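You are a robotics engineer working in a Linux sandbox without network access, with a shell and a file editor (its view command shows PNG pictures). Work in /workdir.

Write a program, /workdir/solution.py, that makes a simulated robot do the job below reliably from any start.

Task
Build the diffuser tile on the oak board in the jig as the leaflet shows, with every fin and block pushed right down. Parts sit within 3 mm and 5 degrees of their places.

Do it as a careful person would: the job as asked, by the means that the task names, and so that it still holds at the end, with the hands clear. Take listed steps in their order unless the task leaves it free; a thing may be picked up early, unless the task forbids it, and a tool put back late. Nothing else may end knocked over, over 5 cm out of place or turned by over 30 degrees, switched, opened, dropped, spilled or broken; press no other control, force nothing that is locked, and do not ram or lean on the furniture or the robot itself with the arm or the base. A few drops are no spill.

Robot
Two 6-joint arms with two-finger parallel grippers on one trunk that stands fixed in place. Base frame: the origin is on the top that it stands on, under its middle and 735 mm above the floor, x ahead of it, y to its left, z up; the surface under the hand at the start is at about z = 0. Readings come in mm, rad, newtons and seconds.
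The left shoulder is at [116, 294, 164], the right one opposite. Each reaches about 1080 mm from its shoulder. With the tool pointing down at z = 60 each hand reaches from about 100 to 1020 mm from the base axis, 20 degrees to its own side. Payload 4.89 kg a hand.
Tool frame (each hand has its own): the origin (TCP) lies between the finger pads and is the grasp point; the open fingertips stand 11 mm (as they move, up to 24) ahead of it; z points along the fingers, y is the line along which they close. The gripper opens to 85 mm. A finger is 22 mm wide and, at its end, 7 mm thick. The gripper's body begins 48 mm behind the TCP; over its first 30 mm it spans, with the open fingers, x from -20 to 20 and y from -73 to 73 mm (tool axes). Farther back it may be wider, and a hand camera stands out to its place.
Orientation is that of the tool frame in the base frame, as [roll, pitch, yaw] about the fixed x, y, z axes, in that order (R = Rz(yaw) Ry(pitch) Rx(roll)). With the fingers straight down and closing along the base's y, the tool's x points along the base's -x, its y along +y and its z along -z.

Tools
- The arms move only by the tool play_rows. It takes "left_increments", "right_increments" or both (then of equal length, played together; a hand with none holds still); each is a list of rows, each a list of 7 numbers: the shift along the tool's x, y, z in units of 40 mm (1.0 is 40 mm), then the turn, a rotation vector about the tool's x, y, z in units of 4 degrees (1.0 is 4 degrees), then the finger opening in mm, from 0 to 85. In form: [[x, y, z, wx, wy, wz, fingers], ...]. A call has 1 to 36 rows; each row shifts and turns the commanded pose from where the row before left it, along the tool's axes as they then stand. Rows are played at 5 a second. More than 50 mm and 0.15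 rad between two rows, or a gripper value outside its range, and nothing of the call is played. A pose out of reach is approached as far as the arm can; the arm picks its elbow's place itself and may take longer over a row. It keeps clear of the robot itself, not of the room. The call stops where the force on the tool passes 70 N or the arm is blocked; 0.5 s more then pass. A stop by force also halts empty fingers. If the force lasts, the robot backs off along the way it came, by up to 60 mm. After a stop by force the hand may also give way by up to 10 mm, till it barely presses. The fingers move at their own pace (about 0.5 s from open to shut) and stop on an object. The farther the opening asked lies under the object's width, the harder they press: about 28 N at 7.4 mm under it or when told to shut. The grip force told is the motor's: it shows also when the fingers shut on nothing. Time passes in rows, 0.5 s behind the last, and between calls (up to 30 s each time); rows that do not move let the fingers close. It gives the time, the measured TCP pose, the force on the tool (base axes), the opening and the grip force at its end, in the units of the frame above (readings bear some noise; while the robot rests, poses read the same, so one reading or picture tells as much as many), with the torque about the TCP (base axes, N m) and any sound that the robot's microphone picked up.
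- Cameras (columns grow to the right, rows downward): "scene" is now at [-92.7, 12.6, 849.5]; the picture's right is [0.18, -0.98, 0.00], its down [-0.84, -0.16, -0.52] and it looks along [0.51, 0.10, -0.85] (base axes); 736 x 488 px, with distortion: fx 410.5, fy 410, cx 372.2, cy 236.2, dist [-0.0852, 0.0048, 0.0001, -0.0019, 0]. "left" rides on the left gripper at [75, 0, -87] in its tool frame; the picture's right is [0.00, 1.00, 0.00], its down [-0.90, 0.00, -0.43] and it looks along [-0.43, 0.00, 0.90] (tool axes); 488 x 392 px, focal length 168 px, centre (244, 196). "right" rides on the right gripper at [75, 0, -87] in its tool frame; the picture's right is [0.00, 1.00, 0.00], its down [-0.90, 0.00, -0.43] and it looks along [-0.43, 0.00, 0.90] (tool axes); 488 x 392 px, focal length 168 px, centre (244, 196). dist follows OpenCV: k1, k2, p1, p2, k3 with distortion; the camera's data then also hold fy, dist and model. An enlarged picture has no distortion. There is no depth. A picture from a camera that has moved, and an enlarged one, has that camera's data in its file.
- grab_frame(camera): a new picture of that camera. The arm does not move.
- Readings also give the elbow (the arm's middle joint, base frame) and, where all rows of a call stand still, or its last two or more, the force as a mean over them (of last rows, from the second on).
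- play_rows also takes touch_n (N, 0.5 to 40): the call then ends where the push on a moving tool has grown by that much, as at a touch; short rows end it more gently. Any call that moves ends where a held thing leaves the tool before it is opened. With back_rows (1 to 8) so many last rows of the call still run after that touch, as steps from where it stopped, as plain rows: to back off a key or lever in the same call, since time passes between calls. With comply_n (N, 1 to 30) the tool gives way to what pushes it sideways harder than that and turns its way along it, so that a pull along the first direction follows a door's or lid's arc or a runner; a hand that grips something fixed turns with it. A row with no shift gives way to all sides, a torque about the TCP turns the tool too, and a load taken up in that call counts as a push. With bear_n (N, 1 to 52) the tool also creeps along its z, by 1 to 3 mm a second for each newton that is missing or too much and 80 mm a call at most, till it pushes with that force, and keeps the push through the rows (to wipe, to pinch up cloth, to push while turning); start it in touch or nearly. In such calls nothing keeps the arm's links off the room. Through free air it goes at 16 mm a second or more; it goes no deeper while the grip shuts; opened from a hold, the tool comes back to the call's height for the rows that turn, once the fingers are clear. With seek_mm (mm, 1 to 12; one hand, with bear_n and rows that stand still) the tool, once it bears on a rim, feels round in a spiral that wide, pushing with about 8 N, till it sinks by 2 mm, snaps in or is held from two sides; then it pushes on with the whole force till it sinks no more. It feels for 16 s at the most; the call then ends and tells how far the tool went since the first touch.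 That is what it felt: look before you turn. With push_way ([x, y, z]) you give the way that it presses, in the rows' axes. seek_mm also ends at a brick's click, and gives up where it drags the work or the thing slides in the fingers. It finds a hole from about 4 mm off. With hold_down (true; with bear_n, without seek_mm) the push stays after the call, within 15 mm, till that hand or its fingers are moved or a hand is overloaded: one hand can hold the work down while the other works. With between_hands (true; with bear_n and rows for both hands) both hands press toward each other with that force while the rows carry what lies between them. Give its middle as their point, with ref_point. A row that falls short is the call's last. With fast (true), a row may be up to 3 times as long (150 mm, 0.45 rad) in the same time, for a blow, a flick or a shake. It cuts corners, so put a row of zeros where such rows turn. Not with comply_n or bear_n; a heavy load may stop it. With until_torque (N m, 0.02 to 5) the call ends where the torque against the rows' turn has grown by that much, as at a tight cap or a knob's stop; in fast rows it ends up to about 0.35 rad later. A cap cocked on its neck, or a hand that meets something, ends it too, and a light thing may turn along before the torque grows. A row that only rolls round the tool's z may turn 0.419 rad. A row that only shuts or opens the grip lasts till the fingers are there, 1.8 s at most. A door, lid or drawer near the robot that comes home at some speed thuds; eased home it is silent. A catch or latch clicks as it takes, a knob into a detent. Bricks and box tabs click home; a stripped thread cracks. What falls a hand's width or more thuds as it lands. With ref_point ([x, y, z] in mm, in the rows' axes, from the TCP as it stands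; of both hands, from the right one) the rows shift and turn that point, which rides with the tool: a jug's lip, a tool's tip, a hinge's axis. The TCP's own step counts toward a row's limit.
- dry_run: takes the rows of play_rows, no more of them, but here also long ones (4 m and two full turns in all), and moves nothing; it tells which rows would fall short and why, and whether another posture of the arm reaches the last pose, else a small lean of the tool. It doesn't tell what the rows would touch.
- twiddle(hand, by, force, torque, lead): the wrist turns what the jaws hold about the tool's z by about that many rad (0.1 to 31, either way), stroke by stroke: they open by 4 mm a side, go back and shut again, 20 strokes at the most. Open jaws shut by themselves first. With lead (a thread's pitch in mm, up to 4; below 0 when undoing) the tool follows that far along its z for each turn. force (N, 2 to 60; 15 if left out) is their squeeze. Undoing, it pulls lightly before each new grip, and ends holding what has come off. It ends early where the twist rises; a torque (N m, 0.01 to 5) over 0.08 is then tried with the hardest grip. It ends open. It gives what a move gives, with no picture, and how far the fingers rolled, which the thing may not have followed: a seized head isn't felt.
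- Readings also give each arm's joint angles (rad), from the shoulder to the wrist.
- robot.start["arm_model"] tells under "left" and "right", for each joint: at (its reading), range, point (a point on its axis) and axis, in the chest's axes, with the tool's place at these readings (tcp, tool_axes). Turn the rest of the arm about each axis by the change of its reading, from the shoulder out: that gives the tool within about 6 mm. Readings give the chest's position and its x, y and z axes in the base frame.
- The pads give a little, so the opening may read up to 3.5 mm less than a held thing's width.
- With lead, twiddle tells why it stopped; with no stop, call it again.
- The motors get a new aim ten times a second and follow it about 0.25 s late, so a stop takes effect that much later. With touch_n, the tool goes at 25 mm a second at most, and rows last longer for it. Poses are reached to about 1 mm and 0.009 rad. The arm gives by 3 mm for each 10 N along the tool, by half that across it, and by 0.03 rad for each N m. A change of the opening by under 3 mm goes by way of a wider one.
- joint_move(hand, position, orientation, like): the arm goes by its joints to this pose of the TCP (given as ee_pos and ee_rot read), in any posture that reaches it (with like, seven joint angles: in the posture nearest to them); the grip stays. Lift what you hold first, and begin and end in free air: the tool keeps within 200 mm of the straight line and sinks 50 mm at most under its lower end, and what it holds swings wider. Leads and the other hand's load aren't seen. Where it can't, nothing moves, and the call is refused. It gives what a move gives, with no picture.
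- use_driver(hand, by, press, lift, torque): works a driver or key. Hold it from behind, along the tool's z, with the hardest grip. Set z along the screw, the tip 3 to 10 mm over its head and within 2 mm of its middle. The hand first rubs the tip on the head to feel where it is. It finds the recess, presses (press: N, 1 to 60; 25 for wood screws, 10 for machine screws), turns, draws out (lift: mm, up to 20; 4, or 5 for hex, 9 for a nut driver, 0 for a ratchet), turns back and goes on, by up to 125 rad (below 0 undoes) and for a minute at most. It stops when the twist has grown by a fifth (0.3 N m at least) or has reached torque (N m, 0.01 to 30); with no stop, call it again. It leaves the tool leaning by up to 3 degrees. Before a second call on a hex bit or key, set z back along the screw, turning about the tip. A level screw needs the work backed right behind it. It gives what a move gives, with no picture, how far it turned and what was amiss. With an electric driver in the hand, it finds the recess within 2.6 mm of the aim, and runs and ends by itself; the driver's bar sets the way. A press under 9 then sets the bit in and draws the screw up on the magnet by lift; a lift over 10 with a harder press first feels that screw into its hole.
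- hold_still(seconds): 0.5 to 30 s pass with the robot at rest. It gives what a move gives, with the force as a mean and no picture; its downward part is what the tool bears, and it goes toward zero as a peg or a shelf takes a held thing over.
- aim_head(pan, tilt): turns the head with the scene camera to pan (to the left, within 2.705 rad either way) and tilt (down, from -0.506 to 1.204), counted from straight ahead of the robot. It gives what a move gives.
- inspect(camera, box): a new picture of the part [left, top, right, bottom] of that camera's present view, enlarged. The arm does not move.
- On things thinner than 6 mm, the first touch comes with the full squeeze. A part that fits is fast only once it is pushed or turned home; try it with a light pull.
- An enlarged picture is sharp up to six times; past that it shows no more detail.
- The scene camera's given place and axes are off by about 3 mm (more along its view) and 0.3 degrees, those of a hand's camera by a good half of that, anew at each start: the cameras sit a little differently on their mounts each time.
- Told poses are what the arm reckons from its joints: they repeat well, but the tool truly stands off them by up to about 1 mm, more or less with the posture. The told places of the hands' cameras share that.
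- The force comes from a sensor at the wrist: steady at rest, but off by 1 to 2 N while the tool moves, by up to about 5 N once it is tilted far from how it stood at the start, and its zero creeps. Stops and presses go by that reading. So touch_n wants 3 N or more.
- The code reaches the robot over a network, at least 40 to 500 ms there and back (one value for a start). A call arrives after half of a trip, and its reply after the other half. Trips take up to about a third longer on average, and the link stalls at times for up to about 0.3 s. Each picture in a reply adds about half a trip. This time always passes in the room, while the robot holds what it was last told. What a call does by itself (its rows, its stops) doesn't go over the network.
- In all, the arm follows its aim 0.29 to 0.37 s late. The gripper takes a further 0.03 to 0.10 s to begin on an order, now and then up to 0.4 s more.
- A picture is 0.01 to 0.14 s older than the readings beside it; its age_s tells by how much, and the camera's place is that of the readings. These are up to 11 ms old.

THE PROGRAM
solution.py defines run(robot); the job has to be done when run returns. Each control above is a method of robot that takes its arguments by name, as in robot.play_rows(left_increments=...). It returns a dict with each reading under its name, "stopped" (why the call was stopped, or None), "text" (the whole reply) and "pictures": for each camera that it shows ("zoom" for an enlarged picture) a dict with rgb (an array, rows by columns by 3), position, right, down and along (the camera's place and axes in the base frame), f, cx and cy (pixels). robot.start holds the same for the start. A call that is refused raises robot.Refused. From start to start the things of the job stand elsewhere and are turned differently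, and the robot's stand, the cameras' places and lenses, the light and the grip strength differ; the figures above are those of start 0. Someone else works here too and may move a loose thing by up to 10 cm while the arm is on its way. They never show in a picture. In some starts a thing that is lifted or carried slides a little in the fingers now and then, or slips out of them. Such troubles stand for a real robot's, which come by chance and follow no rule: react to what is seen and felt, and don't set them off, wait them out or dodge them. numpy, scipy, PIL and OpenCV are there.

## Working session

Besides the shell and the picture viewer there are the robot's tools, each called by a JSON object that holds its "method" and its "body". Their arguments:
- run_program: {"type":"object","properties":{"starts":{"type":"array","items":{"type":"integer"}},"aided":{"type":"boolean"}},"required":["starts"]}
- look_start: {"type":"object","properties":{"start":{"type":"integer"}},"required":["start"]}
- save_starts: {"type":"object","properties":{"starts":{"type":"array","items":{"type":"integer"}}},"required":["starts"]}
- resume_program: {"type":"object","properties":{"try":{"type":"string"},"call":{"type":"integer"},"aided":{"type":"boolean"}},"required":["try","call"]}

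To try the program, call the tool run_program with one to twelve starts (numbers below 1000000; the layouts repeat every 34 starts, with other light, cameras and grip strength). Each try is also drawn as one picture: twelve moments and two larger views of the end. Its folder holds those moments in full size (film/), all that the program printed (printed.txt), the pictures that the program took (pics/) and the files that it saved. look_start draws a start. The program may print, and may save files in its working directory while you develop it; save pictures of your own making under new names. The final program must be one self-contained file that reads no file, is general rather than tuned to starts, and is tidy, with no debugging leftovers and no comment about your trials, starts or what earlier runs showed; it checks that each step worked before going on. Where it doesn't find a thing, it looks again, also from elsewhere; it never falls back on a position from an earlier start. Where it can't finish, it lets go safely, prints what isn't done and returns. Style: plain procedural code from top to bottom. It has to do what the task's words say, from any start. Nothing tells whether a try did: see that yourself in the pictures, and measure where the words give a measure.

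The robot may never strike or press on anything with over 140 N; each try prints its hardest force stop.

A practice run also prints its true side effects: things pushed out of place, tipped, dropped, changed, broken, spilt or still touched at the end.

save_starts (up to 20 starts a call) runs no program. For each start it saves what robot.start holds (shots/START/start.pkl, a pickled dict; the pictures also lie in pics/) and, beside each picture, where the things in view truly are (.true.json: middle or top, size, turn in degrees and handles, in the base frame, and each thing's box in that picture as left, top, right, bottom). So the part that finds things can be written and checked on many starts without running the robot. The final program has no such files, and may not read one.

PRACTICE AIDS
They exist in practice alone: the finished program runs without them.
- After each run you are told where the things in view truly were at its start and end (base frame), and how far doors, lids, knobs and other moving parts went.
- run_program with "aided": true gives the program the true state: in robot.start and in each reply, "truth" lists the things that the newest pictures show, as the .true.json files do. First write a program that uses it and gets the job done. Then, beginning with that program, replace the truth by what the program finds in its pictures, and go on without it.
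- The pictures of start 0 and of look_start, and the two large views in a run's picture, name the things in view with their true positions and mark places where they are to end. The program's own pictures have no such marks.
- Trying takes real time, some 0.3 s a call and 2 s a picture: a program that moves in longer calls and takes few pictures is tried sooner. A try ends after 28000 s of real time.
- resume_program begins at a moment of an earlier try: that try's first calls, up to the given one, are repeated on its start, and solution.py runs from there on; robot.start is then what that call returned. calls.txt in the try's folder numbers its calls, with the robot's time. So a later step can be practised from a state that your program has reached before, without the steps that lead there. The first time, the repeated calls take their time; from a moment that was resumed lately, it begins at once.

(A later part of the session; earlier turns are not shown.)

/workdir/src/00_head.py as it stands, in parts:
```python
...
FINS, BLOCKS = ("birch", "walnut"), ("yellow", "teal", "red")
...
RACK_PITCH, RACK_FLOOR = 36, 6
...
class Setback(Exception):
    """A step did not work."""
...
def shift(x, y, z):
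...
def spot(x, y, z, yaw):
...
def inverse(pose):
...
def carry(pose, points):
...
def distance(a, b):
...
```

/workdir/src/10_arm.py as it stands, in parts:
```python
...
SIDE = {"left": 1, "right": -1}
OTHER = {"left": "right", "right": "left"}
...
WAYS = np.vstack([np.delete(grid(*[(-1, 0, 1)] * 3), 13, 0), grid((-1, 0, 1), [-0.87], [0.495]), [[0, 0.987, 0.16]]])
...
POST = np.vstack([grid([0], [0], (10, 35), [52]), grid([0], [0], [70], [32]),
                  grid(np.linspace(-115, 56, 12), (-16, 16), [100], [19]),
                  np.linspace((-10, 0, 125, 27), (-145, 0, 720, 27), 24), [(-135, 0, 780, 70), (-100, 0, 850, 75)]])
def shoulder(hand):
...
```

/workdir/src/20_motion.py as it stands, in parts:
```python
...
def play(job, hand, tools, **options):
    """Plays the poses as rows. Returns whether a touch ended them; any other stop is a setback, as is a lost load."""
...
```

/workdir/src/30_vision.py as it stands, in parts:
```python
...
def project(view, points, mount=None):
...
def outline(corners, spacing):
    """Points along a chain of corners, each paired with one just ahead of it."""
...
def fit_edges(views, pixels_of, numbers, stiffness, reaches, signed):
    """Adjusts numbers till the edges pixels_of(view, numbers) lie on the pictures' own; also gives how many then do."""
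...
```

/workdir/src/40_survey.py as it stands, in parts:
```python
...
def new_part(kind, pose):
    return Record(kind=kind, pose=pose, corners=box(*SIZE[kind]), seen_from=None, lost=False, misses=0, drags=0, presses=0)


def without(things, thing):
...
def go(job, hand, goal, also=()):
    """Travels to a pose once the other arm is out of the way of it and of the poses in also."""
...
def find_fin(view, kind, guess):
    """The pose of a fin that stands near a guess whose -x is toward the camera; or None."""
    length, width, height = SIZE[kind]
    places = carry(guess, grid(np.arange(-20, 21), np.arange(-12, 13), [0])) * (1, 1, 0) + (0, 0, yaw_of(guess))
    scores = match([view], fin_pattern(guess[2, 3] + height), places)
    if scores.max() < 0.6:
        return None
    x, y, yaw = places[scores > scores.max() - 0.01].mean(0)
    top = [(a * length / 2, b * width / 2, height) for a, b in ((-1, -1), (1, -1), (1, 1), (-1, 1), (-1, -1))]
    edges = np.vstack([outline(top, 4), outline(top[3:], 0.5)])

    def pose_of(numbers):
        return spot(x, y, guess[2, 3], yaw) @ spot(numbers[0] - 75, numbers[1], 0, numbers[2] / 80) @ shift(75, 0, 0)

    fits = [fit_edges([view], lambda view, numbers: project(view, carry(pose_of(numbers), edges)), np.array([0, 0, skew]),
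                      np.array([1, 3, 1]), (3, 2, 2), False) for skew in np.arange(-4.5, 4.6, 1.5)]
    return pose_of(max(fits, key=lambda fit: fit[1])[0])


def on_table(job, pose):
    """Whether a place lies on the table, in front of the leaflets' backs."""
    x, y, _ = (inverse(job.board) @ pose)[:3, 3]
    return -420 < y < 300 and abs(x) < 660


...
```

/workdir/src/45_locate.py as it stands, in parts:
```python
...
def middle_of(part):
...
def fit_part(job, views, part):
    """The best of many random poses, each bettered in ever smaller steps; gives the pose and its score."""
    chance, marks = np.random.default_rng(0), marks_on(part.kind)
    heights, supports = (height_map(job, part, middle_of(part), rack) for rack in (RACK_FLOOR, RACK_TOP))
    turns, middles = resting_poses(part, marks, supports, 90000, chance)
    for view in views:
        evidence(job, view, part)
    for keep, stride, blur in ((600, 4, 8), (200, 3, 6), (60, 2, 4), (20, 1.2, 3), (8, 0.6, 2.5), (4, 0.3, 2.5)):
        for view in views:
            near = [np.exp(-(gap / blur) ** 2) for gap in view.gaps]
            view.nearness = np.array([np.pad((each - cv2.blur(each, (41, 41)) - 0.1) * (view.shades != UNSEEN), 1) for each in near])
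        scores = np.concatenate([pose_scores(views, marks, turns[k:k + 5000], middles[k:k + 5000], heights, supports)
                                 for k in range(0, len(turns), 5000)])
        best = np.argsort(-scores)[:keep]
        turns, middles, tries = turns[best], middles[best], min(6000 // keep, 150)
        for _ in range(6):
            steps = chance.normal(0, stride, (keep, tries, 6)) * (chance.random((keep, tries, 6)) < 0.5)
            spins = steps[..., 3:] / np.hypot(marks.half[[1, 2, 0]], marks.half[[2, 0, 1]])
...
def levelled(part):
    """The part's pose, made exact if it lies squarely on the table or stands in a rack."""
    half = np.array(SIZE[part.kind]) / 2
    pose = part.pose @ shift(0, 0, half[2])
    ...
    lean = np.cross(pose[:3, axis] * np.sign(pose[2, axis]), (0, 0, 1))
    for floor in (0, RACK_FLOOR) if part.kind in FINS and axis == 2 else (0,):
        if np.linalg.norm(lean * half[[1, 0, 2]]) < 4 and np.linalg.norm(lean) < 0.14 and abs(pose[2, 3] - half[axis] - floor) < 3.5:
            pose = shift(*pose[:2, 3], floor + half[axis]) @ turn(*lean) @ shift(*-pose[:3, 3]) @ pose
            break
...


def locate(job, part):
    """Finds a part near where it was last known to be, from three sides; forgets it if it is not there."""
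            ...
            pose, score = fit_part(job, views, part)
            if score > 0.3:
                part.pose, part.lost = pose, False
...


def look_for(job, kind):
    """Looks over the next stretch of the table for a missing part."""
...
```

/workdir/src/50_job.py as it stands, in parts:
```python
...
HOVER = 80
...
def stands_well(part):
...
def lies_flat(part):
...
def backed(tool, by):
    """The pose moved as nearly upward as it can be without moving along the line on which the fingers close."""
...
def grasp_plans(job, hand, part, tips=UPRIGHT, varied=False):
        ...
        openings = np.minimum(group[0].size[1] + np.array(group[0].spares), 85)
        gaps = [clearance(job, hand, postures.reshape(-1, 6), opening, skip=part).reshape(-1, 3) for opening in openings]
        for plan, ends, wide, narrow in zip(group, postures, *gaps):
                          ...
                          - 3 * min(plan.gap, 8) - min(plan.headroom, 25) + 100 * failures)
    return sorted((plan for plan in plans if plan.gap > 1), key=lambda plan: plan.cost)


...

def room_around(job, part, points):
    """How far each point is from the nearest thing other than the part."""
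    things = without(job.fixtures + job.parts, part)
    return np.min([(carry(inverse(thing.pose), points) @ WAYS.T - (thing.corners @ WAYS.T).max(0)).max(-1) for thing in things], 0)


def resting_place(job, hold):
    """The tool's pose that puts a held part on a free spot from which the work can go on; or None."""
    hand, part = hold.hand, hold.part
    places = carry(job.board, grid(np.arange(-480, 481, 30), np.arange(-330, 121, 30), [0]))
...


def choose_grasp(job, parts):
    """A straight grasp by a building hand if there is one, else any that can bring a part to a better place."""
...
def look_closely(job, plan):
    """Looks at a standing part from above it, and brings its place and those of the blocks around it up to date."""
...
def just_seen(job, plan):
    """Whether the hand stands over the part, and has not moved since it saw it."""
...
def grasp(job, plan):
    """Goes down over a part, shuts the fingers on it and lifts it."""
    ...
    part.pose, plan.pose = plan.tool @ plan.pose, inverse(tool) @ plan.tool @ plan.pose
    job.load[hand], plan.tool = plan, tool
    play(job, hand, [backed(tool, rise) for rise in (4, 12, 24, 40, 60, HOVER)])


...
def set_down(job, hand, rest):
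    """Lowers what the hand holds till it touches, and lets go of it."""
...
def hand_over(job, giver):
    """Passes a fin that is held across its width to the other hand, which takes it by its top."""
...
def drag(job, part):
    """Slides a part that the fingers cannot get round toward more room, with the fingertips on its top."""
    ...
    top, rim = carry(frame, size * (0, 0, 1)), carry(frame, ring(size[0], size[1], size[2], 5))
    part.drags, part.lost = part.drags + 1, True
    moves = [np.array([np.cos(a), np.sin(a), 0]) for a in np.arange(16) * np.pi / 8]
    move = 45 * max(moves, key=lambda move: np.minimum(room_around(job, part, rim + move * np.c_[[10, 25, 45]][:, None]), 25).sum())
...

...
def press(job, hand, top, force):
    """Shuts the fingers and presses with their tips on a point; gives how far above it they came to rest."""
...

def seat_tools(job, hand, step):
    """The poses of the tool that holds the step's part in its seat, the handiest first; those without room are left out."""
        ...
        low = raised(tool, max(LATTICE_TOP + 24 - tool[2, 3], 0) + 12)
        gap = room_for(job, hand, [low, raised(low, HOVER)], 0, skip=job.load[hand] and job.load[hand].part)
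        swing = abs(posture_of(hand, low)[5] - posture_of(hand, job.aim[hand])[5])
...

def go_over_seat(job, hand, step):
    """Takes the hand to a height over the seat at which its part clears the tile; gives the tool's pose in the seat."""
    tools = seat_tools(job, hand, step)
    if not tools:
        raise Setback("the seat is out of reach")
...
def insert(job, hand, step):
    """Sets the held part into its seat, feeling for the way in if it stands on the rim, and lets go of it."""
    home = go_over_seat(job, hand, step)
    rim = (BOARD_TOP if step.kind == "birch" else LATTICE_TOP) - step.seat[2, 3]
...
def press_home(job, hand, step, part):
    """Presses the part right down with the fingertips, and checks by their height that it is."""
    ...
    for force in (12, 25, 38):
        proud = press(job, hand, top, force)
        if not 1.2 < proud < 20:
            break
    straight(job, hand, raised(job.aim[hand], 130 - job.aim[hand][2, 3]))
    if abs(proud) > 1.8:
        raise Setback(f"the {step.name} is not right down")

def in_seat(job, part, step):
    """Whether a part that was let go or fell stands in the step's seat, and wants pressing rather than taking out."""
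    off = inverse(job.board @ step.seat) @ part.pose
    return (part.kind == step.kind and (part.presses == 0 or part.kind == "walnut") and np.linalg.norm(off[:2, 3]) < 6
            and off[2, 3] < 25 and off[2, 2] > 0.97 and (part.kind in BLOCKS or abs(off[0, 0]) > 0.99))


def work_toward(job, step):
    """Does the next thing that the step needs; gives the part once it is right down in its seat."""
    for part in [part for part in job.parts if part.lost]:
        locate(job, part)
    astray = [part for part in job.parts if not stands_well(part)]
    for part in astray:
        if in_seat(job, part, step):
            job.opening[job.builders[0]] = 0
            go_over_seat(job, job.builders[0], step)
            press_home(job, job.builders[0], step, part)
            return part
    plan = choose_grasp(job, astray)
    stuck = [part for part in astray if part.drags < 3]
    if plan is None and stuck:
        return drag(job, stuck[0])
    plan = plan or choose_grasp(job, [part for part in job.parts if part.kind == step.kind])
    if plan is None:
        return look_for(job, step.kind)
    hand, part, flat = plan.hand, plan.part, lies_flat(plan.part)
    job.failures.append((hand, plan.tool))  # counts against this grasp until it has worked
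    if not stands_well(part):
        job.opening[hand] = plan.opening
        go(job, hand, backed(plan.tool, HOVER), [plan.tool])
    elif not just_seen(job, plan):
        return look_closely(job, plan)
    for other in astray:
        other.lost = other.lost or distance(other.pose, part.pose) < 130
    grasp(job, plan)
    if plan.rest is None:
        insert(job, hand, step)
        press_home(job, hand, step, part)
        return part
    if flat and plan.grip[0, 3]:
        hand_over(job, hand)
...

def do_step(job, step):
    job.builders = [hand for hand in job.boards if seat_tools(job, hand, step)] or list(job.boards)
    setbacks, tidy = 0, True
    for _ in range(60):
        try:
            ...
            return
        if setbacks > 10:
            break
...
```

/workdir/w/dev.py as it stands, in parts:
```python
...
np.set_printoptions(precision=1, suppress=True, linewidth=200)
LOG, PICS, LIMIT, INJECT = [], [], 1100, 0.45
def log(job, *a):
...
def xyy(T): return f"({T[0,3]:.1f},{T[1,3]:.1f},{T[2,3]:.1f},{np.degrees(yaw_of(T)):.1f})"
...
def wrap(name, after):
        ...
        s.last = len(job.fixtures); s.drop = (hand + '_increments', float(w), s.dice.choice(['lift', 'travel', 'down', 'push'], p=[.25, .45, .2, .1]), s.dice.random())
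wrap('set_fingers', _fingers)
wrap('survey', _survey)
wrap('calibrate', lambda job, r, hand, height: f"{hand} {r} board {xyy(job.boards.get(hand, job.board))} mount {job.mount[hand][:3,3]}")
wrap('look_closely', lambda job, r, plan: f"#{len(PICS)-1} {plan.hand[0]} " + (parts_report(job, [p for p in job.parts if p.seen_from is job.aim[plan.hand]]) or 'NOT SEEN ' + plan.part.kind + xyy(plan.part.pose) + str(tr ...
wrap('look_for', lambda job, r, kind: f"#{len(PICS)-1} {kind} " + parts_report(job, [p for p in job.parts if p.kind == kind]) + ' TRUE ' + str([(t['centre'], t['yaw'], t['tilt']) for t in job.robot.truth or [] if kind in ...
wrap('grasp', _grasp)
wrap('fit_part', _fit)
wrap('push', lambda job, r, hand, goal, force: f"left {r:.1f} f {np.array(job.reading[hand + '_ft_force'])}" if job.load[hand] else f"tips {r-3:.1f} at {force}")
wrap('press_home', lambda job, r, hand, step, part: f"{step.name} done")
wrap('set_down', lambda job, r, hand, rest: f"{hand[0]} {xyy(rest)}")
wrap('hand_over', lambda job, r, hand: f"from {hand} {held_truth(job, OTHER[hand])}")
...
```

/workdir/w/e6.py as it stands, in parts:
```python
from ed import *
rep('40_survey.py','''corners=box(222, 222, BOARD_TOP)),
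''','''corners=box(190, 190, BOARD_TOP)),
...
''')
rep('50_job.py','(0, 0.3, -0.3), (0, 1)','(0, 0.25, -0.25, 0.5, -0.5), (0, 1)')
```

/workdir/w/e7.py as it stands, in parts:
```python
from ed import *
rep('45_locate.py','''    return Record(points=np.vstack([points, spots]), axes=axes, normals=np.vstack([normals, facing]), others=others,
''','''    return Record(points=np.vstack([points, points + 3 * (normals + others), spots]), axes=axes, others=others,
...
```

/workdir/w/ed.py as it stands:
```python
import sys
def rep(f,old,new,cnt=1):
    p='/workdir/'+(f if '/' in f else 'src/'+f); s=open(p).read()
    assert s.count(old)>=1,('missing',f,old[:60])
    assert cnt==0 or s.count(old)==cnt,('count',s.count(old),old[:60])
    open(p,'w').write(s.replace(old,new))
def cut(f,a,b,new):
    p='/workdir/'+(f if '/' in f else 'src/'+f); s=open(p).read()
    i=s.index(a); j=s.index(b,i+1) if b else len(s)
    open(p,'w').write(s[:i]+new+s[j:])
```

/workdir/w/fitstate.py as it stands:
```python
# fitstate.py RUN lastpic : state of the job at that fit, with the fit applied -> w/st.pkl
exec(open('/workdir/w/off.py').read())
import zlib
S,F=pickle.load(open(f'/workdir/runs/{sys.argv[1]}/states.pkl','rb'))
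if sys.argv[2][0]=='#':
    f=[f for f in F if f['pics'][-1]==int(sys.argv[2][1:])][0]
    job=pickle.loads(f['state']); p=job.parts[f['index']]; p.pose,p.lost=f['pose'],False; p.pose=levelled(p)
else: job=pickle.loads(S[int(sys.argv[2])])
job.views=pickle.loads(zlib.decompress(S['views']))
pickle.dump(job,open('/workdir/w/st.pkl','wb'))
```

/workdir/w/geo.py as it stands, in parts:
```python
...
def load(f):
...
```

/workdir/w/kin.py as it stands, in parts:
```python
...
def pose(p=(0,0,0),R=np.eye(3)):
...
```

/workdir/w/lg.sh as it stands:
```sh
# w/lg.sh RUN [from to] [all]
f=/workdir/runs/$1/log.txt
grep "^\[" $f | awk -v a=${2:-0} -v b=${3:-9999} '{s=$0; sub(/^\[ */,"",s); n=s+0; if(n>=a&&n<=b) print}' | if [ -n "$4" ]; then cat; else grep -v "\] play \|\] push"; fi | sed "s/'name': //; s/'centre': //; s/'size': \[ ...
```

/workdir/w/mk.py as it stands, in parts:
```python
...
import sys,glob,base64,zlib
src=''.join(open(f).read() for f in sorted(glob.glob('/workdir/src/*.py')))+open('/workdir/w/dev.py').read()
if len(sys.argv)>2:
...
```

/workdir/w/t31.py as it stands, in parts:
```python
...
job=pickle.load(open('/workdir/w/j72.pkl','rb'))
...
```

View /workdir/w/o.png

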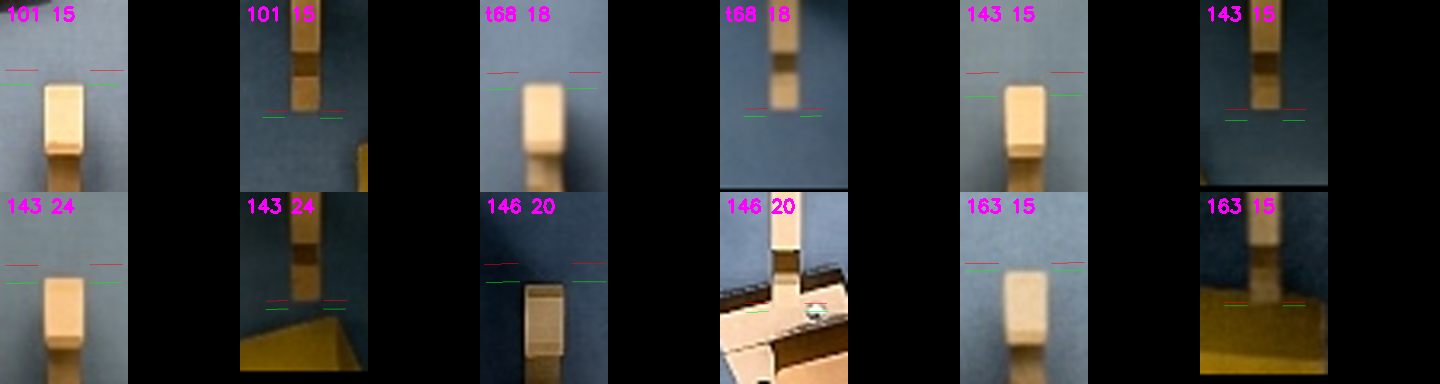

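```bash
cd /workdir; cat > w/e1.py <<'E'
import sys; sys.path.insert(0,'/workdir/w')
from ed import rep,cut
S='40_survey.py'
cut(S,"    top = [(a * length / 2","def on_table",'''    sides = np.vstack([outline([(-length / 2, side, height), (length / 2, side, height)], 4) for side in (-width / 2, width / 2)])
    end = outline([(-length / 2, side, height) for side in (-2.5, 2.5)], 0.7)

    def pose_of(numbers):
        return spot(x, y, guess[2, 3], yaw) @ spot(numbers[0] - 75, numbers[1], 0, numbers[2] / 80) @ shift(75, 0, 0)

    def fit(edges, numbers, stiffness, reaches):
        return fit_edges([view], lambda view, trial: project(view, carry(pose_of(trial), edges)), np.array(numbers),
                         np.array(stiffness), reaches, False)

    aligned = max((fit(sides, (0, 0, skew), (9, 3, 1), (3, 2, 2)) for skew in np.arange(-4.5, 4.6, 1.5)), key=lambda f: f[1])[0]
    return pose_of(fit(end, aligned, (0.1, 99, 99), (12, 3))[0])


''')
E
python w/e1.py;  (python w/t34.py 0 > /tmp/a & python w/t34.py 1 > /tmp/b; wait); cat /tmp/a /tmp/b
```

```text
/014_start72 15 birch [0.1 0.3] -2.0
/014_start72 23 birch [-0.3  0.1] -1.9
/014_start78 25 birch [ 1.8 -0.3] -0.2
birch 48 [0.12, 0.04, -0.06] [0.54, 0.31, 0.49]
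walnut 46 [-0.08, -0.15, 0.05] [0.39, 0.51, 0.24]
/014_start68 36 walnut [ 0.4 -1.8] 0.2
015_start112 20 birch [2.1 0.5] -0.4
018_start146 28 birch [ 1.7 -0.2] -0.3
birch 46 [0.17, -0.09, -0.01] [0.62, 0.32, 0.34]
walnut 48 [-0.15, -0.02, 0.07] [0.38, 0.55, 0.21]
```

```bash
cd /workdir; cat > w/e1.py <<'E'
import sys; sys.path.insert(0,'/workdir/w')
from ed import rep,cut
S='40_survey.py'; L='45_locate.py'; J='50_job.py'
rep(S,"misses=0, drags=0, presses=0)","misses=0, stuck=0, presses=0)")
rep(S,'''def on_table(job, pose):
    """Whether a place lies on the table, in front of the leaflets' backs."""
    x, y, _ = (inverse(job.board) @ pose)[:3, 3]
    return -420 < y < 300 and abs(x) < 660
''','''def on_table(job, pose):
    """Whether a place lies on the table, in front of the leaflets' backs and not under the robot's shoulders."""
    x, y, _ = (inverse(job.board) @ pose)[:3, 3]
    return -400 < y < 300 and abs(x) < 625 and all(distance(pose, shift(*shoulder(hand))) > 85 for hand in SIDE)
''')
rep(L,'''        if np.linalg.norm(lean * half[[1, 0, 2]]) < 4 and np.linalg.norm(lean) < 0.14 and abs(pose[2, 3] - half[axis] - floor) < 3.5:
''','''        if wobble < 4.5 and np.linalg.norm(lean) < 0.17 and abs(pose[2, 3] - half[axis] - floor) < 3.5:
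''')
rep(L,'''    for floor in (0, RACK_FLOOR) if''','''    wobble = np.delete(np.abs(pose[2, :3]) * half, axis).max()
    for floor in (0, RACK_FLOOR) if''')
rep(L,"np.exp(-(gap / blur) ** 2)","np.exp(-np.minimum(gap / blur, 9) ** 2)")
rep(L,"if score > 0.3:","if score > (0.3 if part.kind in FINS else 0.36) and on_table(job, pose):")
rep(J,'''    return sorted((plan for plan in plans if plan.gap > 1), key=lambda plan: plan.cost)''','''    least = 1 - min(part.stuck, 3)
    return sorted((plan for plan in plans if plan.gap > least and plan.headroom > 1), key=lambda plan: plan.cost)''')
cut(J,"def room_around(","def resting_place",'''def room_around(job, part, points):
    """How far each point is from the robot's feet and from the nearest thing other than the part."""
    feet = np.vstack([POST, *map(pedestal, SIDE)])
    rooms = [(carry(inverse(thing.pose), points) @ WAYS.T - (thing.corners @ WAYS.T).max(0)).max(-1)
             for thing in without(job.fixtures + job.parts, part)]
    return np.min([*rooms, (np.linalg.norm(points[..., None, :] - feet[:, :3], axis=-1) - feet[:, 3]).min(-1) - 30], 0)


''')
rep(J,'''    part.drags, part.lost = part.drags + 1, True
''','')
rep(J,'''    job.load[hand], plan.tool = plan, tool
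''','''    job.load[hand], plan.tool, part.presses, part.stuck = plan, tool, 0, 0
''')
rep(J,"def seat_tools(job, hand, step):","def seat_tools(job, hand, step, part=None):")
rep(J,"skip=job.load[hand] and job.load[hand].part)","skip=part)")
rep(J,"def go_over_seat(job, hand, step):","def go_over_seat(job, hand, step, part):")
rep(J,"    tools = seat_tools(job, hand, step)\n","    tools = seat_tools(job, hand, step, part)\n")
rep(J,"home = go_over_seat(job, hand, step)","home = go_over_seat(job, hand, step, job.load[hand].part)")
rep(J,'''        proud = press(job, hand, top, force)
''','''        proud = press(job, hand, top, force)
        if step.kind == "birch" and 1.2 < proud < 8:
            rub(job, hand, top[:3, 0])
            proud = press(job, hand, top, force)
''')
rep(J,'''def seat_tools(''','''def rub(job, hand, along):
    """Slides the pressing fingertips to and fro, so that a fin whose end rides on the end of its groove drops in."""
    offsets = np.interp(np.arange(1, 31), (0, 3, 8, 15, 25, 30), (0, 4, -4, 7, -7, 0))
    play(job, hand, [shift(*offset * along) @ job.aim[hand] for offset in offsets], bear_n=8)


def seat_tools(''')
cut(J,"def in_seat(","def do_step",'''def in_seat(job, part, step):
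    """Whether a part that fell or was let go may stand in the step's seat, and wants pressing rather than taking out."""
    seated = new_part(step.kind, job.board @ step.seat)
    x, y, z = middle_of(part) - middle_of(seated)
    axes = np.abs(inverse(seated.pose) @ part.pose)
    if part.kind != step.kind or np.hypot(x, y) > 7 or axes[2, 2] < 0.97 or (part.kind in FINS and axes[0, 0] < 0.99):
        return False
    return part.presses == 0 if part.lost else z < 17 and (part.presses < 2 or part.kind == "walnut")


def carry_out(job, step, plan):
    """Takes a part to its seat or to a better place; one that stands is first looked at. Gives the part once it is seated."""
    hand, part, flat = plan.hand, plan.part, lies_flat(plan.part)
    job.failures.append((hand, plan.tool))  # counts against this grasp until it has worked
    if not stands_well(part):
        job.opening[hand] = plan.opening
        go(job, hand, backed(plan.tool, HOVER), [plan.tool])
    elif not just_seen(job, plan):
        return look_closely(job, plan)
    for other in itertools.filterfalse(stands_well, job.parts):
        other.lost = other.lost or distance(other.pose, part.pose) < 130
    grasp(job, plan)
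    if plan.rest is None:
        insert(job, hand, step)
        press_home(job, hand, step, part)
        return part
    if flat and plan.grip[0, 3]:
        hand_over(job, hand)
        hand, plan.rest = OTHER[hand], resting_place(job, job.load[OTHER[hand]])
    if plan.rest is None:
        raise Setback("there is no room to stand the fin")
    return set_down(job, hand, plan.rest)


def work_toward(job, step):
    """Does the next thing that the step needs; gives the part once it is right down in its seat."""
    for part in job.parts:
        if in_seat(job, part, step):
            job.opening[job.builders[0]] = 0
            go_over_seat(job, job.builders[0], step, part)
            press_home(job, job.builders[0], step, part)
            return part
    for part in job.parts:
        if part.lost:
            return locate(job, part)
    for parts in ([part for part in job.parts if not stands_well(part)], [part for part in job.parts if part.kind == step.kind]):
        plan = choose_grasp(job, parts)
        if plan:
            return carry_out(job, step, plan)
        for part in parts:
            if part.stuck < 5:
                part.stuck, part.lost = part.stuck + 1, True
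                return drag(job, part) if part.stuck > 1 else None
    return look_for(job, step.kind)


''')
rep(J,"for _ in range(60):","for _ in range(90):")
rep(J,"if setbacks > 10:","if setbacks > 12:")
D='w/dev.py'
rep(D,"wrap('set_fingers', _fingers)","""wrap('set_fingers', _fingers)
wrap('rub', lambda job, r, hand, along: f"{xyy(job.aim[hand])}")
PERTURB = 0.4
def _perturb(job, r, plan):
    s = job.robot
    for p in job.parts:
        if p.seen_from is job.aim[plan.hand] and getattr(s, 'shifted', 0) != len(job.fixtures) and s.dice.random() < PERTURB:
            d = s.dice.choice([-1, 1]) * s.dice.uniform(1.5, 4); p.pose = shift(*d * job.aim[plan.hand][:3, 0] * (1, 1, 0)) @ p.pose; s.shifted = len(job.fixtures)
            return f"PERTURB {d:.1f}"
wrap('look_closely', _perturb)""")
rep(D,"1100, 0.45","1200, 0.3")
E
python w/e1.py; sh w/build.sh dev
```

```text
1547 solution.py
```

{"method": "run_program", "body": {"starts": [161,139,141,151,148,169,174,177], "aided": true}}

```text
start 161: the program ran to its end; ended at 807 s after 345 calls; force stops 0; side effects: none; picture: runs/020_start161/film.png
truly, at the start (base frame, mm): birch fin middle [231.0, -241.0, 29.0], turned -16.0 degrees; walnut fin middle [616.0, -293.0, 26.0], turned 101.0 degrees; birch fin middle [241.0, -206.0, 29.0], turned -16.0 degrees; walnut fin middle [652.0, -286.0, 26.0], turned 101.0 degrees; birch fin middle [251.0, -172.0, 29.0], turned -16.0 degrees; walnut fin middle [687.0, -278.0, 26.0], turned 101.0 degrees; birch fin middle [261.0, -137.0, 29.0], turned -16.0 degrees; walnut fin middle [722.0, -271.0, 26.0], turned 101.0 degrees; medium teal block middle [699.0, -114.0, 23.0], turned -21.0 degrees; short yellow block middle [88.0, -294.0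, 13.0], turned -6.0 degrees; tall red block middle [867.0, -214.0, 32.0], turned 18.0 degrees; short yellow block middle [69.0, -117.0, 13.0], turned -13.0 degrees; tall red block middle [776.0, -122.0, 32.0], turned 18.0 degrees; medium teal block middle [862.0, -134.0, 23.0], turned 46.0 degrees; tall red block middle [92.0, -202.0, 32.0], turned -24.0 degrees; medium teal block middle [800.0, -270.0, 23.0], turned -9.0 degrees
truly, at the end (base frame, mm): birch fin middle [469.0, -151.0, 35.0], turned 0.0 degrees; walnut fin middle [399.0, -174.0, 38.0], turned 90.0 degrees; birch fin middle [469.0, -245.0, 35.0], turned 0.0 degrees; walnut fin middle [446.0, -174.0, 38.0], turned -90.0 degrees; birch fin middle [469.0, -198.0, 35.0], turned 0.0 degrees; walnut fin middle [492.0, -174.0, 38.0], turned 90.0 degrees; birch fin middle [469.0, -104.0, 35.0], turned 0.0 degrees; walnut fin middle [583.0, -191.0, 20.0], turned 93.0 degrees; medium teal block middle [699.0, -114.0, 23.0], turned -21.0 degrees; short yellow block middle [88.0, -294.0, 13.0], turned -6.0 degrees; tall red block middle [867.0, -214.0, 32.0], turned 18.0 degrees; short yellow block middle [69.0, -117.0, 13.0], turned -13.0 degrees; tall red block middle [776.0, -122.0, 32.0], turned 18.0 degrees; medium teal block middle [862.0, -134.0, 23.0], turned 46.0 degrees; tall red block middle [92.0, -202.0, 32.0], turned -24.0 degrees; medium teal block middle [800.0, -270.0, 23.0], turned -9.0 degrees
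birch fin 1: the birch part slipped out of the fingers
birch fin 2: the birch part slipped out of the fingers
walnut fin 1: injected drop
walnut fin 2: the walnut fin 2 does not go in
walnut fin 3: injected drop
walnut fin 4: the walnut part slipped out of the fingers
walnut fin 4: no free way
walnut fin 4: no free way
walnut fin 4: no free way
walnut fin 4: no free way
walnut fin 4: no free way
walnut fin 4: no free way
walnut fin 4: no free way
walnut fin 4: no free way
walnut fin 4: no free way
walnut fin 4: no free way
walnut fin 4: no free way
walnut fin 4: no free way
Stopped: gave up on the walnut fin 4. Not done: walnut fin 4, yellow block of the back row, teal block of the back row, red block of the back row, yellow block of the middle row, teal block of the middle row, red block of the middle row, yellow block of the front row, teal block of the front row, red block of the front row.
calls 345 pics 55 [342  804.0]

start 139: the program ran to its end; ended at 1156 s after 553 calls; force stops 0; side effects: none; picture: runs/020_start139/film.png
truly, at the start (base frame, mm): birch fin middle [273.0, 284.0, 29.0], turned -110.0 degrees; walnut fin middle [258.0, -127.0, 26.0], turned 19.0 degrees; birch fin middle [307.0, 272.0, 29.0], turned -110.0 degrees; walnut fin middle [270.0, -161.0, 26.0], turned 19.0 degrees; birch fin middle [341.0, 260.0, 29.0], turned -110.0 degrees; walnut fin middle [281.0, -195.0, 26.0], turned 19.0 degrees; birch fin middle [375.0, 248.0, 29.0], turned -110.0 degrees; walnut fin middle [293.0, -229.0, 26.0], turned 19.0 degrees; medium teal block middle [306.0, -310.0, 23.0], turned -68.0 degrees; tall red block middle [265.0, -418.0, 32.0], turned -32.0 degrees; short yellow block middle [292.0, 447.0, 13.0],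 turned -75.0 degrees; tall red block middle [431.0, -237.0, 32.0], turned -85.0 degrees; medium teal block middle [384.0, -359.0, 23.0], turned -102.0 degrees; tall red block middle [214.0, 468.0, 32.0], turned -163.0 degrees; medium teal block middle [148.0, -259.0, 23.0], turned -62.0 degrees; short yellow block middle [216.0, -333.0, 13.0], turned 166.0 degrees
truly, at the end (base frame, mm): birch fin middle [255.0, 30.0, 35.0], turned -90.0 degrees; walnut fin middle [325.0, 101.0, 38.0], turned 0.0 degrees; birch fin middle [302.0, 30.0, 35.0], turned -90.0 degrees; walnut fin middle [325.0, 54.0, 38.0], turned 0.0 degrees; birch fin middle [349.0, 30.0, 35.0], turned -90.0 degrees; walnut fin middle [325.0, 7.0, 38.0], turned 0.0 degrees; birch fin middle [396.0, 30.0, 35.0], turned -90.0 degrees; walnut fin middle [325.0, -41.0, 38.0], turned 0.0 degrees; medium teal block middle [373.0, 77.0, 41.0], turned 0.0 degrees; short yellow block middle [373.0, 30.0, 31.0], turned 180.0 degrees; tall red block middle [326.0, 30.0, 50.0], turned 0.0 degrees; short yellow block middle [326.0, 77.0, 31.0], turned 0.0 degrees; tall red block middle [373.0, -17.0, 50.0], turned -90.0 degrees; medium teal block middle [326.0, -17.0, 41.0], turned -90.0 degrees; tall red block middle [278.0, 78.0, 50.0], turned 90.0 degrees; medium teal block middle [279.0, 31.0, 41.0], turned -90.0 degrees
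birch fin 3: the birch part slipped out of the fingers
birch fin 4: the birch part slipped out of the fingers
birch fin 4: the birch part slipped out of the fingers
teal block of the middle row: the teal block of the middle row is not right down
teal block of the middle row: the teal part slipped out of the fingers
teal block of the front row: the fingers did not close on the teal part
teal block of the front row: injected drop
The tile is built.
calls 553 pics 72 [549 1151.2]

start 141: the program ran to its end; ended at 1462 s after 605 calls; force stops 1, the hardest at 70 N; side effects: none; picture: runs/020_start141/film.png
truly, at the start (base frame, mm): birch fin middle [773.0, 187.0, 29.0], turned 156.0 degrees; walnut fin middle [387.0, 139.0, 26.0], turned -87.0 degrees; birch fin middle [759.0, 154.0, 29.0], turned 156.0 degrees; walnut fin middle [352.0, 137.0, 26.0], turned -87.0 degrees; birch fin middle [744.0, 121.0, 29.0], turned 156.0 degrees; walnut fin middle [316.0, 135.0, 26.0], turned -87.0 degrees; birch fin middle [730.0, 88.0, 29.0], turned 156.0 degrees; walnut fin middle [280.0, 133.0, 26.0], turned -87.0 degrees; medium teal block middle [194.0, 91.0, 23.0], turned -154.0 degrees; short yellow block middle [892.0, 202.0, 13.0], turned -167.0 degrees; tall red block middle [113.0, 144.0, 32.0], turned -150.0 degrees; short yellow block middle [889.0, -28.0, 13.0], turned 173.0 degrees; tall red block middle [233.0, -14.0, 32.0], turned -143.0 degrees; medium teal block middle [113.0, 42.0, 23.0], turned -175.0 degrees; tall red block middle [988.0, 10.0, 32.0], turned 98.0 degrees; medium teal block middle [306.0, 295.0, 23.0], turned 151.0 degrees
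truly, at the end (base frame, mm): birch fin middle [530.0, 2.0, 35.0], turned 180.0 degrees; walnut fin middle [404.0, 129.0, 14.0], turned -87.0 degrees; birch fin middle [530.0, 52.0, 35.0], turned 0.0 degrees; walnut fin middle [601.0, 77.0, 48.0], turned -90.0 degrees; birch fin middle [530.0, 147.0, 35.0], turned 180.0 degrees; walnut fin middle [316.0, 135.0, 26.0], turned -87.0 degrees; birch fin middle [530.0, 99.0, 35.0], turned 180.0 degrees; walnut fin middle [280.0, 133.0, 26.0], turned -87.0 degrees; medium teal block middle [194.0, 91.0, 23.0], turned -154.0 degrees; short yellow block middle [892.0, 202.0, 13.0], turned -167.0 degrees; tall red block middle [113.0, 144.0, 32.0], turned -150.0 degrees; short yellow block middle [889.0, -28.0, 13.0], turned 173.0 degrees; tall red block middle [233.0, -14.0, 32.0], turned -143.0 degrees; medium teal block middle [113.0, 42.0, 23.0], turned -175.0 degrees; tall red block middle [988.0, 10.0, 32.0], turned 98.0 degrees; medium teal block middle [306.0, 295.0, 23.0], turned 151.0 degrees
birch fin 1: the birch part slipped out of the fingers
birch fin 2: the birch part slipped out of the fingers
birch fin 2: stopped in row 1 (left hand): the force on the tool passed its limit at 70 N (the readings are from after the stop); the commanded pose is now the measured one
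birch fin 3: injected drop
walnut fin 1: the walnut part slipped out of the fingers
walnut fin 1: the walnut fin 1 is not right down
walnut fin 1: the walnut fin 1 is not right down
walnut fin 1: the walnut fin 1 is not right down
walnut fin 1: the walnut fin 1 is not right down
walnut fin 1: the walnut fin 1 is not right down
walnut fin 1: the walnut fin 1 is not right down
walnut fin 1: the walnut fin 1 is not right down
walnut fin 1: the walnut fin 1 is not right down
walnut fin 1: the walnut fin 1 is not right down
walnut fin 1: the walnut fin 1 is not right down
walnut fin 1: the walnut fin 1 is not right down
walnut fin 1: the walnut fin 1 is not right down
Stopped: gave up on the walnut fin 1. Not done: walnut fin 1, walnut fin 2, walnut fin 3, walnut fin 4, yellow block of the back row, teal block of the back row, red block of the back row, yellow block of the middle row, teal block of the middle row, red block of the middle row, yellow block of the front row, teal block of the front row, red block of the front row.
calls 605 pics 135 [601 1456.1]

start 151: the program ran to its end; ended at 1216 s after 542 calls; force stops 0; side effects: none; picture: runs/020_start151/film.png
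truly, at the start (base frame, mm): birch fin middle [801.0, 254.0, 29.0], turned 178.0 degrees; walnut fin middle [415.0, 154.0, 26.0], turned -75.0 degrees; birch fin middle [800.0, 218.0, 29.0], turned 178.0 degrees; walnut fin middle [381.0, 145.0, 26.0], turned -75.0 degrees; birch fin middle [799.0, 182.0, 29.0], turned 178.0 degrees; walnut fin middle [346.0, 135.0, 26.0], turned -75.0 degrees; birch fin middle [798.0, 146.0, 29.0], turned 178.0 degrees; walnut fin middle [311.0, 126.0, 26.0], turned -75.0 degrees; medium teal block middle [243.0, 82.0, 23.0], turned -175.0 degrees; short yellow block middle [874.0, 62.0, 13.0], turned -152.0 degrees; tall red block middle [153.0, 145.0, 32.0], turned 175.0 degrees; short yellow block middle [948.0, 40.0, 13.0], turned -168.0 degrees; tall red block middle [240.0, -4.0, 32.0], turned -75.0 degrees; medium teal block middle [139.0, 21.0, 23.0], turned -173.0 degrees; tall red block middle [1026.0, 26.0, 32.0], turned 136.0 degrees; medium teal block middle [350.0, 270.0, 23.0], turned 177.0 degrees
truly, at the end (base frame, mm): birch fin middle [580.0, 146.0, 35.0], turned 0.0 degrees; walnut fin middle [651.0, 75.0, 38.0], turned -90.0 degrees; birch fin middle [580.0, 99.0, 35.0], turned 180.0 degrees; walnut fin middle [604.0, 75.0, 38.0], turned -90.0 degrees; birch fin middle [580.0, 52.0, 35.0], turned -180.0 degrees; walnut fin middle [556.0, 75.0, 38.0], turned -90.0 degrees; birch fin middle [580.0, 5.0, 35.0], turned -180.0 degrees; walnut fin middle [510.0, 75.0, 38.0], turned -90.0 degrees; medium teal block middle [627.0, 28.0, 41.0], turned -180.0 degrees; short yellow block middle [581.0, 28.0, 31.0], turned -180.0 degrees; tall red block middle [580.0, 75.0, 50.0], turned -180.0 degrees; short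 yellow block middle [533.0, 122.0, 31.0], turned 90.0 degrees; tall red block middle [534.0, 28.0, 50.0], turned -90.0 degrees; medium teal block middle [580.0, 123.0, 41.0], turned -89.0 degrees; tall red block middle [628.0, 122.0, 50.0], turned 90.0 degrees; medium teal block middle [533.0, 75.0, 41.0], turned 90.0 degrees
birch fin 1: the birch part slipped out of the fingers
birch fin 3: the birch part slipped out of the fingers
birch fin 4: the birch part slipped out of the fingers
yellow block of the back row: the yellow part slipped out of the fingers
red block of the back row: the red block of the back row is not right down
yellow block of the middle row: the yellow part slipped out of the fingers
teal block of the middle row: the teal part slipped out of the fingers
The tile is built.
calls 542 pics 64 [538 1210.6]

start 148: the program ran to its end; ended at 1148 s after 509 calls; force stops 0; side effects: none; picture: runs/020_start148/film.png
truly, at the start (base frame, mm): birch fin middle [738.0, 106.0, 29.0], turned -170.0 degrees; walnut fin middle [387.0, 84.0, 26.0], turned -96.0 degrees; birch fin middle [744.0, 70.0, 29.0], turned -170.0 degrees; walnut fin middle [351.0, 88.0, 26.0], turned -96.0 degrees; birch fin middle [751.0, 35.0, 29.0], turned -170.0 degrees; walnut fin middle [316.0, 92.0, 26.0], turned -96.0 degrees; birch fin middle [757.0, 0.0, 29.0], turned -170.0 degrees; walnut fin middle [280.0, 96.0, 26.0], turned -96.0 degrees; medium teal block middle [174.0, 100.0, 23.0], turned 72.0 degrees; short yellow block middle [942.0, 135.0, 13.0], turned 158.0 degrees; tall red block middle [82.0, 170.0, 32.0], turned -177.0 degrees; short yellow block middle [911.0, -50.0, 13.0], turned -149.0 degrees; tall red block middle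 [216.0, 19.0, 32.0], turned 179.0 degrees; medium teal block middle [89.0, 46.0, 23.0], turned -163.0 degrees; tall red block middle [812.0, 194.0, 32.0], turned 150.0 degrees; medium teal block middle [309.0, 249.0, 23.0], turned -163.0 degrees
truly, at the end (base frame, mm): birch fin middle [531.0, 5.0, 35.0], turned -180.0 degrees; walnut fin middle [601.0, 75.0, 38.0], turned -89.0 degrees; birch fin middle [531.0, 52.0, 35.0], turned -180.0 degrees; walnut fin middle [530.0, 286.0, 20.0], turned -90.0 degrees; birch fin middle [530.0, 99.0, 35.0], turned -180.0 degrees; walnut fin middle [316.0, 92.0, 26.0], turned -96.0 degrees; birch fin middle [530.0, 146.0, 35.0], turned -180.0 degrees; walnut fin middle [280.0, 96.0, 26.0], turned -96.0 degrees; medium teal block middle [174.0, 100.0, 23.0], turned 72.0 degrees; short yellow block middle [942.0, 135.0, 13.0], turned 158.0 degrees; tall red block middle [82.0, 170.0, 32.0], turned -177.0 degrees; short yellow block middle [911.0, -50.0, 13.0], turned -149.0 degrees; tall red block middle [216.0, 19.0, 32.0], turned 179.0 degrees; medium teal block middle [89.0, 46.0, 23.0], turned -163.0 degrees; tall red block middle [812.0, 194.0, 32.0], turned 150.0 degrees; medium teal block middle [309.0, 249.0, 23.0], turned -163.0 degrees
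birch fin 1: injected drop
walnut fin 1: the walnut fin 1 is not right down
walnut fin 1: the walnut fin 1 does not go in
walnut fin 1: the walnut fin 1 does not go in
walnut fin 1: the walnut fin 1 does not go in
walnut fin 1: the walnut fin 1 does not go in
walnut fin 1: injected drop
walnut fin 1: the walnut fin 1 does not go in
walnut fin 1: the walnut fin 1 does not go in
walnut fin 1: the walnut fin 1 does not go in
walnut fin 1: injected drop
walnut fin 1: the walnut fin 1 does not go in
walnut fin 1: the walnut fin 1 does not go in
walnut fin 1: the walnut fin 1 does not go in
Stopped: gave up on the walnut fin 1. Not done: walnut fin 1, walnut fin 2, walnut fin 3, walnut fin 4, yellow block of the back row, teal block of the back row, red block of the back row, yellow block of the middle row, teal block of the middle row, red block of the middle row, yellow block of the front row, teal block of the front row, red block of the front row.
calls 509 pics 90 [507 1145.9]

start 169: the program ran to its end; ended at 1480 s after 627 calls; force stops 0; side effects: none; picture: runs/020_start169/film.png
truly, at the start (base frame, mm): birch fin middle [809.0, 95.0, 29.0], turned 170.0 degrees; walnut fin middle [444.0, 112.0, 26.0], turned -87.0 degrees; birch fin middle [803.0, 60.0, 29.0], turned 170.0 degrees; walnut fin middle [408.0, 110.0, 26.0], turned -87.0 degrees; birch fin middle [797.0, 24.0, 29.0], turned 170.0 degrees; walnut fin middle [372.0, 108.0, 26.0], turned -87.0 degrees; birch fin middle [791.0, -11.0, 29.0], turned 170.0 degrees; walnut fin middle [336.0, 106.0, 26.0], turned -87.0 degrees; medium teal block middle [252.0, 130.0, 23.0], turned -141.0 degrees; short yellow block middle [998.0, 170.0, 13.0], turned -174.0 degrees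; tall red block middle [137.0, 135.0, 32.0], turned -180.0 degrees; short yellow block middle [947.0, 3.0, 13.0], turned -167.0 degrees; tall red block middle [227.0, 57.0, 32.0], turned -142.0 degrees; medium teal block middle [244.0, -14.0, 23.0], turned 137.0 degrees; tall red block middle [1062.0, 90.0, 32.0], turned 126.0 degrees; medium teal block middle [289.0, 300.0, 23.0], turned -141.0 degrees
truly, at the end (base frame, mm): birch fin middle [580.0, 146.0, 35.0], turned -180.0 degrees; walnut fin middle [651.0, 75.0, 38.0], turned -90.0 degrees; birch fin middle [580.0, 98.0, 35.0], turned -180.0 degrees; walnut fin middle [604.0, 75.0, 38.0], turned -90.0 degrees; birch fin middle [581.0, 51.0, 35.0], turned -180.0 degrees; walnut fin middle [557.0, 75.0, 38.0], turned -90.0 degrees; birch fin middle [581.0, 4.0, 35.0], turned -180.0 degrees; walnut fin middle [510.0, 75.0, 38.0], turned -90.0 degrees; medium teal block middle [627.0, 28.0, 41.0], turned -90.0 degrees; short yellow block middle [533.0, 115.0, 38.0], turned -91.0 degrees; tall red block middle [581.0, 75.0, 50.0], turned 180.0 degrees; short yellow block middle [628.0, 75.0, 31.0], turned 90.0 degrees; tall red block middle [534.0, 28.0, 50.0], turned -90.0 degrees; medium teal block middle [533.0, 75.0, 41.0], turned -180.0 degrees; tall red block middle [1062.0, 90.0, 32.0], turned 126.0 degrees; medium teal block middle [289.0, 300.0, 23.0], turned -141.0 degrees
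birch fin 1: injected drop
birch fin 4: the birch part slipped out of the fingers
walnut fin 1: the walnut part slipped out of the fingers
walnut fin 2: the walnut fin 2 does not go in
walnut fin 3: the walnut part slipped out of the fingers
walnut fin 4: the walnut part slipped out of the fingers
yellow block of the back row: the fingers did not close on the yellow part
yellow block of the back row: the yellow part slipped out of the fingers
teal block of the back row: the teal part slipped out of the fingers
yellow block of the front row: the yellow part slipped out of the fingers
yellow block of the front row: the yellow block of the front row is not right down
yellow block of the front row: the fingers did not close on the yellow part
yellow block of the front row: the fingers did not close on the yellow part
yellow block of the front row: the fingers did not close on the yellow part
yellow block of the front row: the fingers did not close on the yellow part
yellow block of the front row: the fingers did not close on the yellow part
yellow block of the front row: the fingers did not close on the yellow part
yellow block of the front row: the fingers did not close on the yellow part
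yellow block of the front row: the fingers did not close on the yellow part
yellow block of the front row: the fingers did not close on the yellow part
yellow block of the front row: the fingers did not close on the yellow part
yellow block of the front row: the fingers did not close on the yellow part
Stopped: gave up on the yellow block of the front row. Not done: yellow block of the front row, teal block of the front row, red block of the front row.
calls 627 pics 99 [623 1473.5]

start 174: the program ran to its end; ended at 1022 s after 455 calls; force stops 0; side effects: none; picture: runs/020_start174/film.png
truly, at the start (base frame, mm): birch fin middle [196.0, 245.0, 29.0], turned -82.0 degrees; walnut fin middle [314.0, -122.0, 26.0], turned -10.0 degrees; birch fin middle [231.0, 249.0, 29.0], turned -82.0 degrees; walnut fin middle [307.0, -158.0, 26.0], turned -10.0 degrees; birch fin middle [267.0, 254.0, 29.0], turned -82.0 degrees; walnut fin middle [301.0, -193.0, 26.0], turned -10.0 degrees; birch fin middle [303.0, 259.0, 29.0], turned -82.0 degrees; walnut fin middle [295.0, -229.0, 26.0], turned -10.0 degrees; medium teal block middle [304.0, -324.0, 23.0], turned -83.0 degrees; tall red block middle [289.0, -394.0, 32.0], turned -62.0 degrees; short yellow block middle [378.0, 407.0, 13.0], turned -105.0 degrees; tall red block middle [377.0, -315.0, 32.0], turned -71.0 degrees; medium teal block middle [366.0, -394.0, 23.0], turned -79.0 degrees; medium teal block middle [158.0, -295.0, 23.0], turned -103.0 degrees; short yellow block middle [198.0, -449.0, 13.0], turned 102.0 degrees; leaflet middle [580.0, 245.0, 133.0], turned -77.0 degrees
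truly, at the end (base frame, mm): birch fin middle [349.0, 30.0, 35.0], turned -90.0 degrees; walnut fin middle [326.0, 101.0, 38.0], turned 0.0 degrees; birch fin middle [255.0, 30.0, 35.0], turned -90.0 degrees; walnut fin middle [326.0, 54.0, 38.0], turned 0.0 degrees; birch fin middle [302.0, 30.0, 35.0], turned -90.0 degrees; walnut fin middle [326.0, 6.0, 38.0], turned 0.0 degrees; birch fin middle [396.0, 30.0, 35.0], turned -90.0 degrees; walnut fin middle [326.0, -41.0, 38.0], turned 0.0 degrees; medium teal block middle [326.0, -17.0, 41.0], turned 90.0 degrees; short yellow block middle [326.0, 78.0, 31.0], turned 180.0 degrees; tall red block middle [279.0, 77.0, 50.0], turned 0.0 degrees; short yellow block middle [372.0, 30.0, 31.0], turned 0.0 degrees; tall red block middle [372.0, -17.0, 50.0], turned 0.0 degrees; medium teal block middle [373.0, 78.0, 41.0], turned 0.0 degrees; tall red block middle [326.0, 30.0, 50.0], turned 0.0 degrees; medium teal block middle [278.0, 30.0, 41.0], turned 180.0 degrees
truly, parts that move: finishing room door slides from 0 (shut) to 1100 (open) mm: 1100 at the start, 1100 to 1100 on the way, 1100 at the end
yellow block of the back row: the yellow part slipped out of the fingers
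teal block of the middle row: the teal part slipped out of the fingers
red block of the middle row: the red part slipped out of the fingers
yellow block of the front row: the yellow part slipped out of the fingers
teal block of the front row: the teal part slipped out of the fingers
The tile is built.
calls 455 pics 51 [451 1016.8]

start 177: the program ran to its end; ended at 866 s after 421 calls; force stops 0; side effects: none; picture: runs/020_start177/film.png
truly, at the start (base frame, mm): birch fin middle [745.0, 87.0, 29.0], turned -178.0 degrees; walnut fin middle [388.0, 120.0, 26.0], turned -100.0 degrees; birch fin middle [746.0, 51.0, 29.0], turned -178.0 degrees; walnut fin middle [353.0, 126.0, 26.0], turned -100.0 degrees; birch fin middle [747.0, 15.0, 29.0], turned -178.0 degrees; walnut fin middle [317.0, 132.0, 26.0], turned -100.0 degrees; birch fin middle [749.0, -21.0, 29.0], turned -178.0 degrees; walnut fin middle [282.0, 138.0, 26.0], turned -100.0 degrees; medium teal block middle [291.0, 1.0, 23.0], turned 168.0 degrees; short yellow block middle [850.0, 165.0, 13.0], turned 172.0 degrees; tall red block middle [120.0, 69.0, 32.0], turned 179.0 degrees; short yellow block middle [906.0, 53.0, 13.0], turned -159.0 degrees; tall red block middle [219.0, -3.0, 32.0], turned -128.0 degrees; medium teal block middle [91.0, -8.0, 23.0], turned -91.0 degrees; tall red block middle [775.0, 171.0, 32.0], turned 164.0 degrees; medium teal block middle [144.0, 149.0, 23.0], turned -66.0 degrees
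truly, at the end (base frame, mm): birch fin middle [530.0, 4.0, 35.0], turned 180.0 degrees; walnut fin middle [601.0, 74.0, 38.0], turned -90.0 degrees; birch fin middle [530.0, 98.0, 35.0], turned 180.0 degrees; walnut fin middle [553.0, 75.0, 38.0], turned -90.0 degrees; birch fin middle [530.0, 145.0, 35.0], turned -180.0 degrees; walnut fin middle [506.0, 75.0, 38.0], turned -90.0 degrees; birch fin middle [530.0, 51.0, 35.0], turned 180.0 degrees; walnut fin middle [459.0, 75.0, 38.0], turned -90.0 degrees; medium teal block middle [577.0, 27.0, 41.0], turned -90.0 degrees; short yellow block middle [530.0, 27.0, 31.0], turned 90.0 degrees; tall red block middle [577.0, 121.0, 50.0], turned 180.0 degrees; short yellow block middle [577.0, 74.0, 31.0], turned 180.0 degrees; tall red block middle [530.0, 75.0, 50.0], turned 180.0 degrees; medium teal block middle [529.0, 122.0, 41.0], turned -180.0 degrees; tall red block middle [483.0, 27.0, 50.0], turned 180.0 degrees; medium teal block middle [483.0, 74.0, 41.0], turned 0.0 degrees
walnut fin 2: the walnut fin 2 does not go in
walnut fin 3: the walnut part slipped out of the fingers
teal block of the back row: the teal part slipped out of the fingers
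yellow block of the front row: the yellow part slipped out of the fingers
The tile is built.
calls 421 pics 52 [417  861.0]
```

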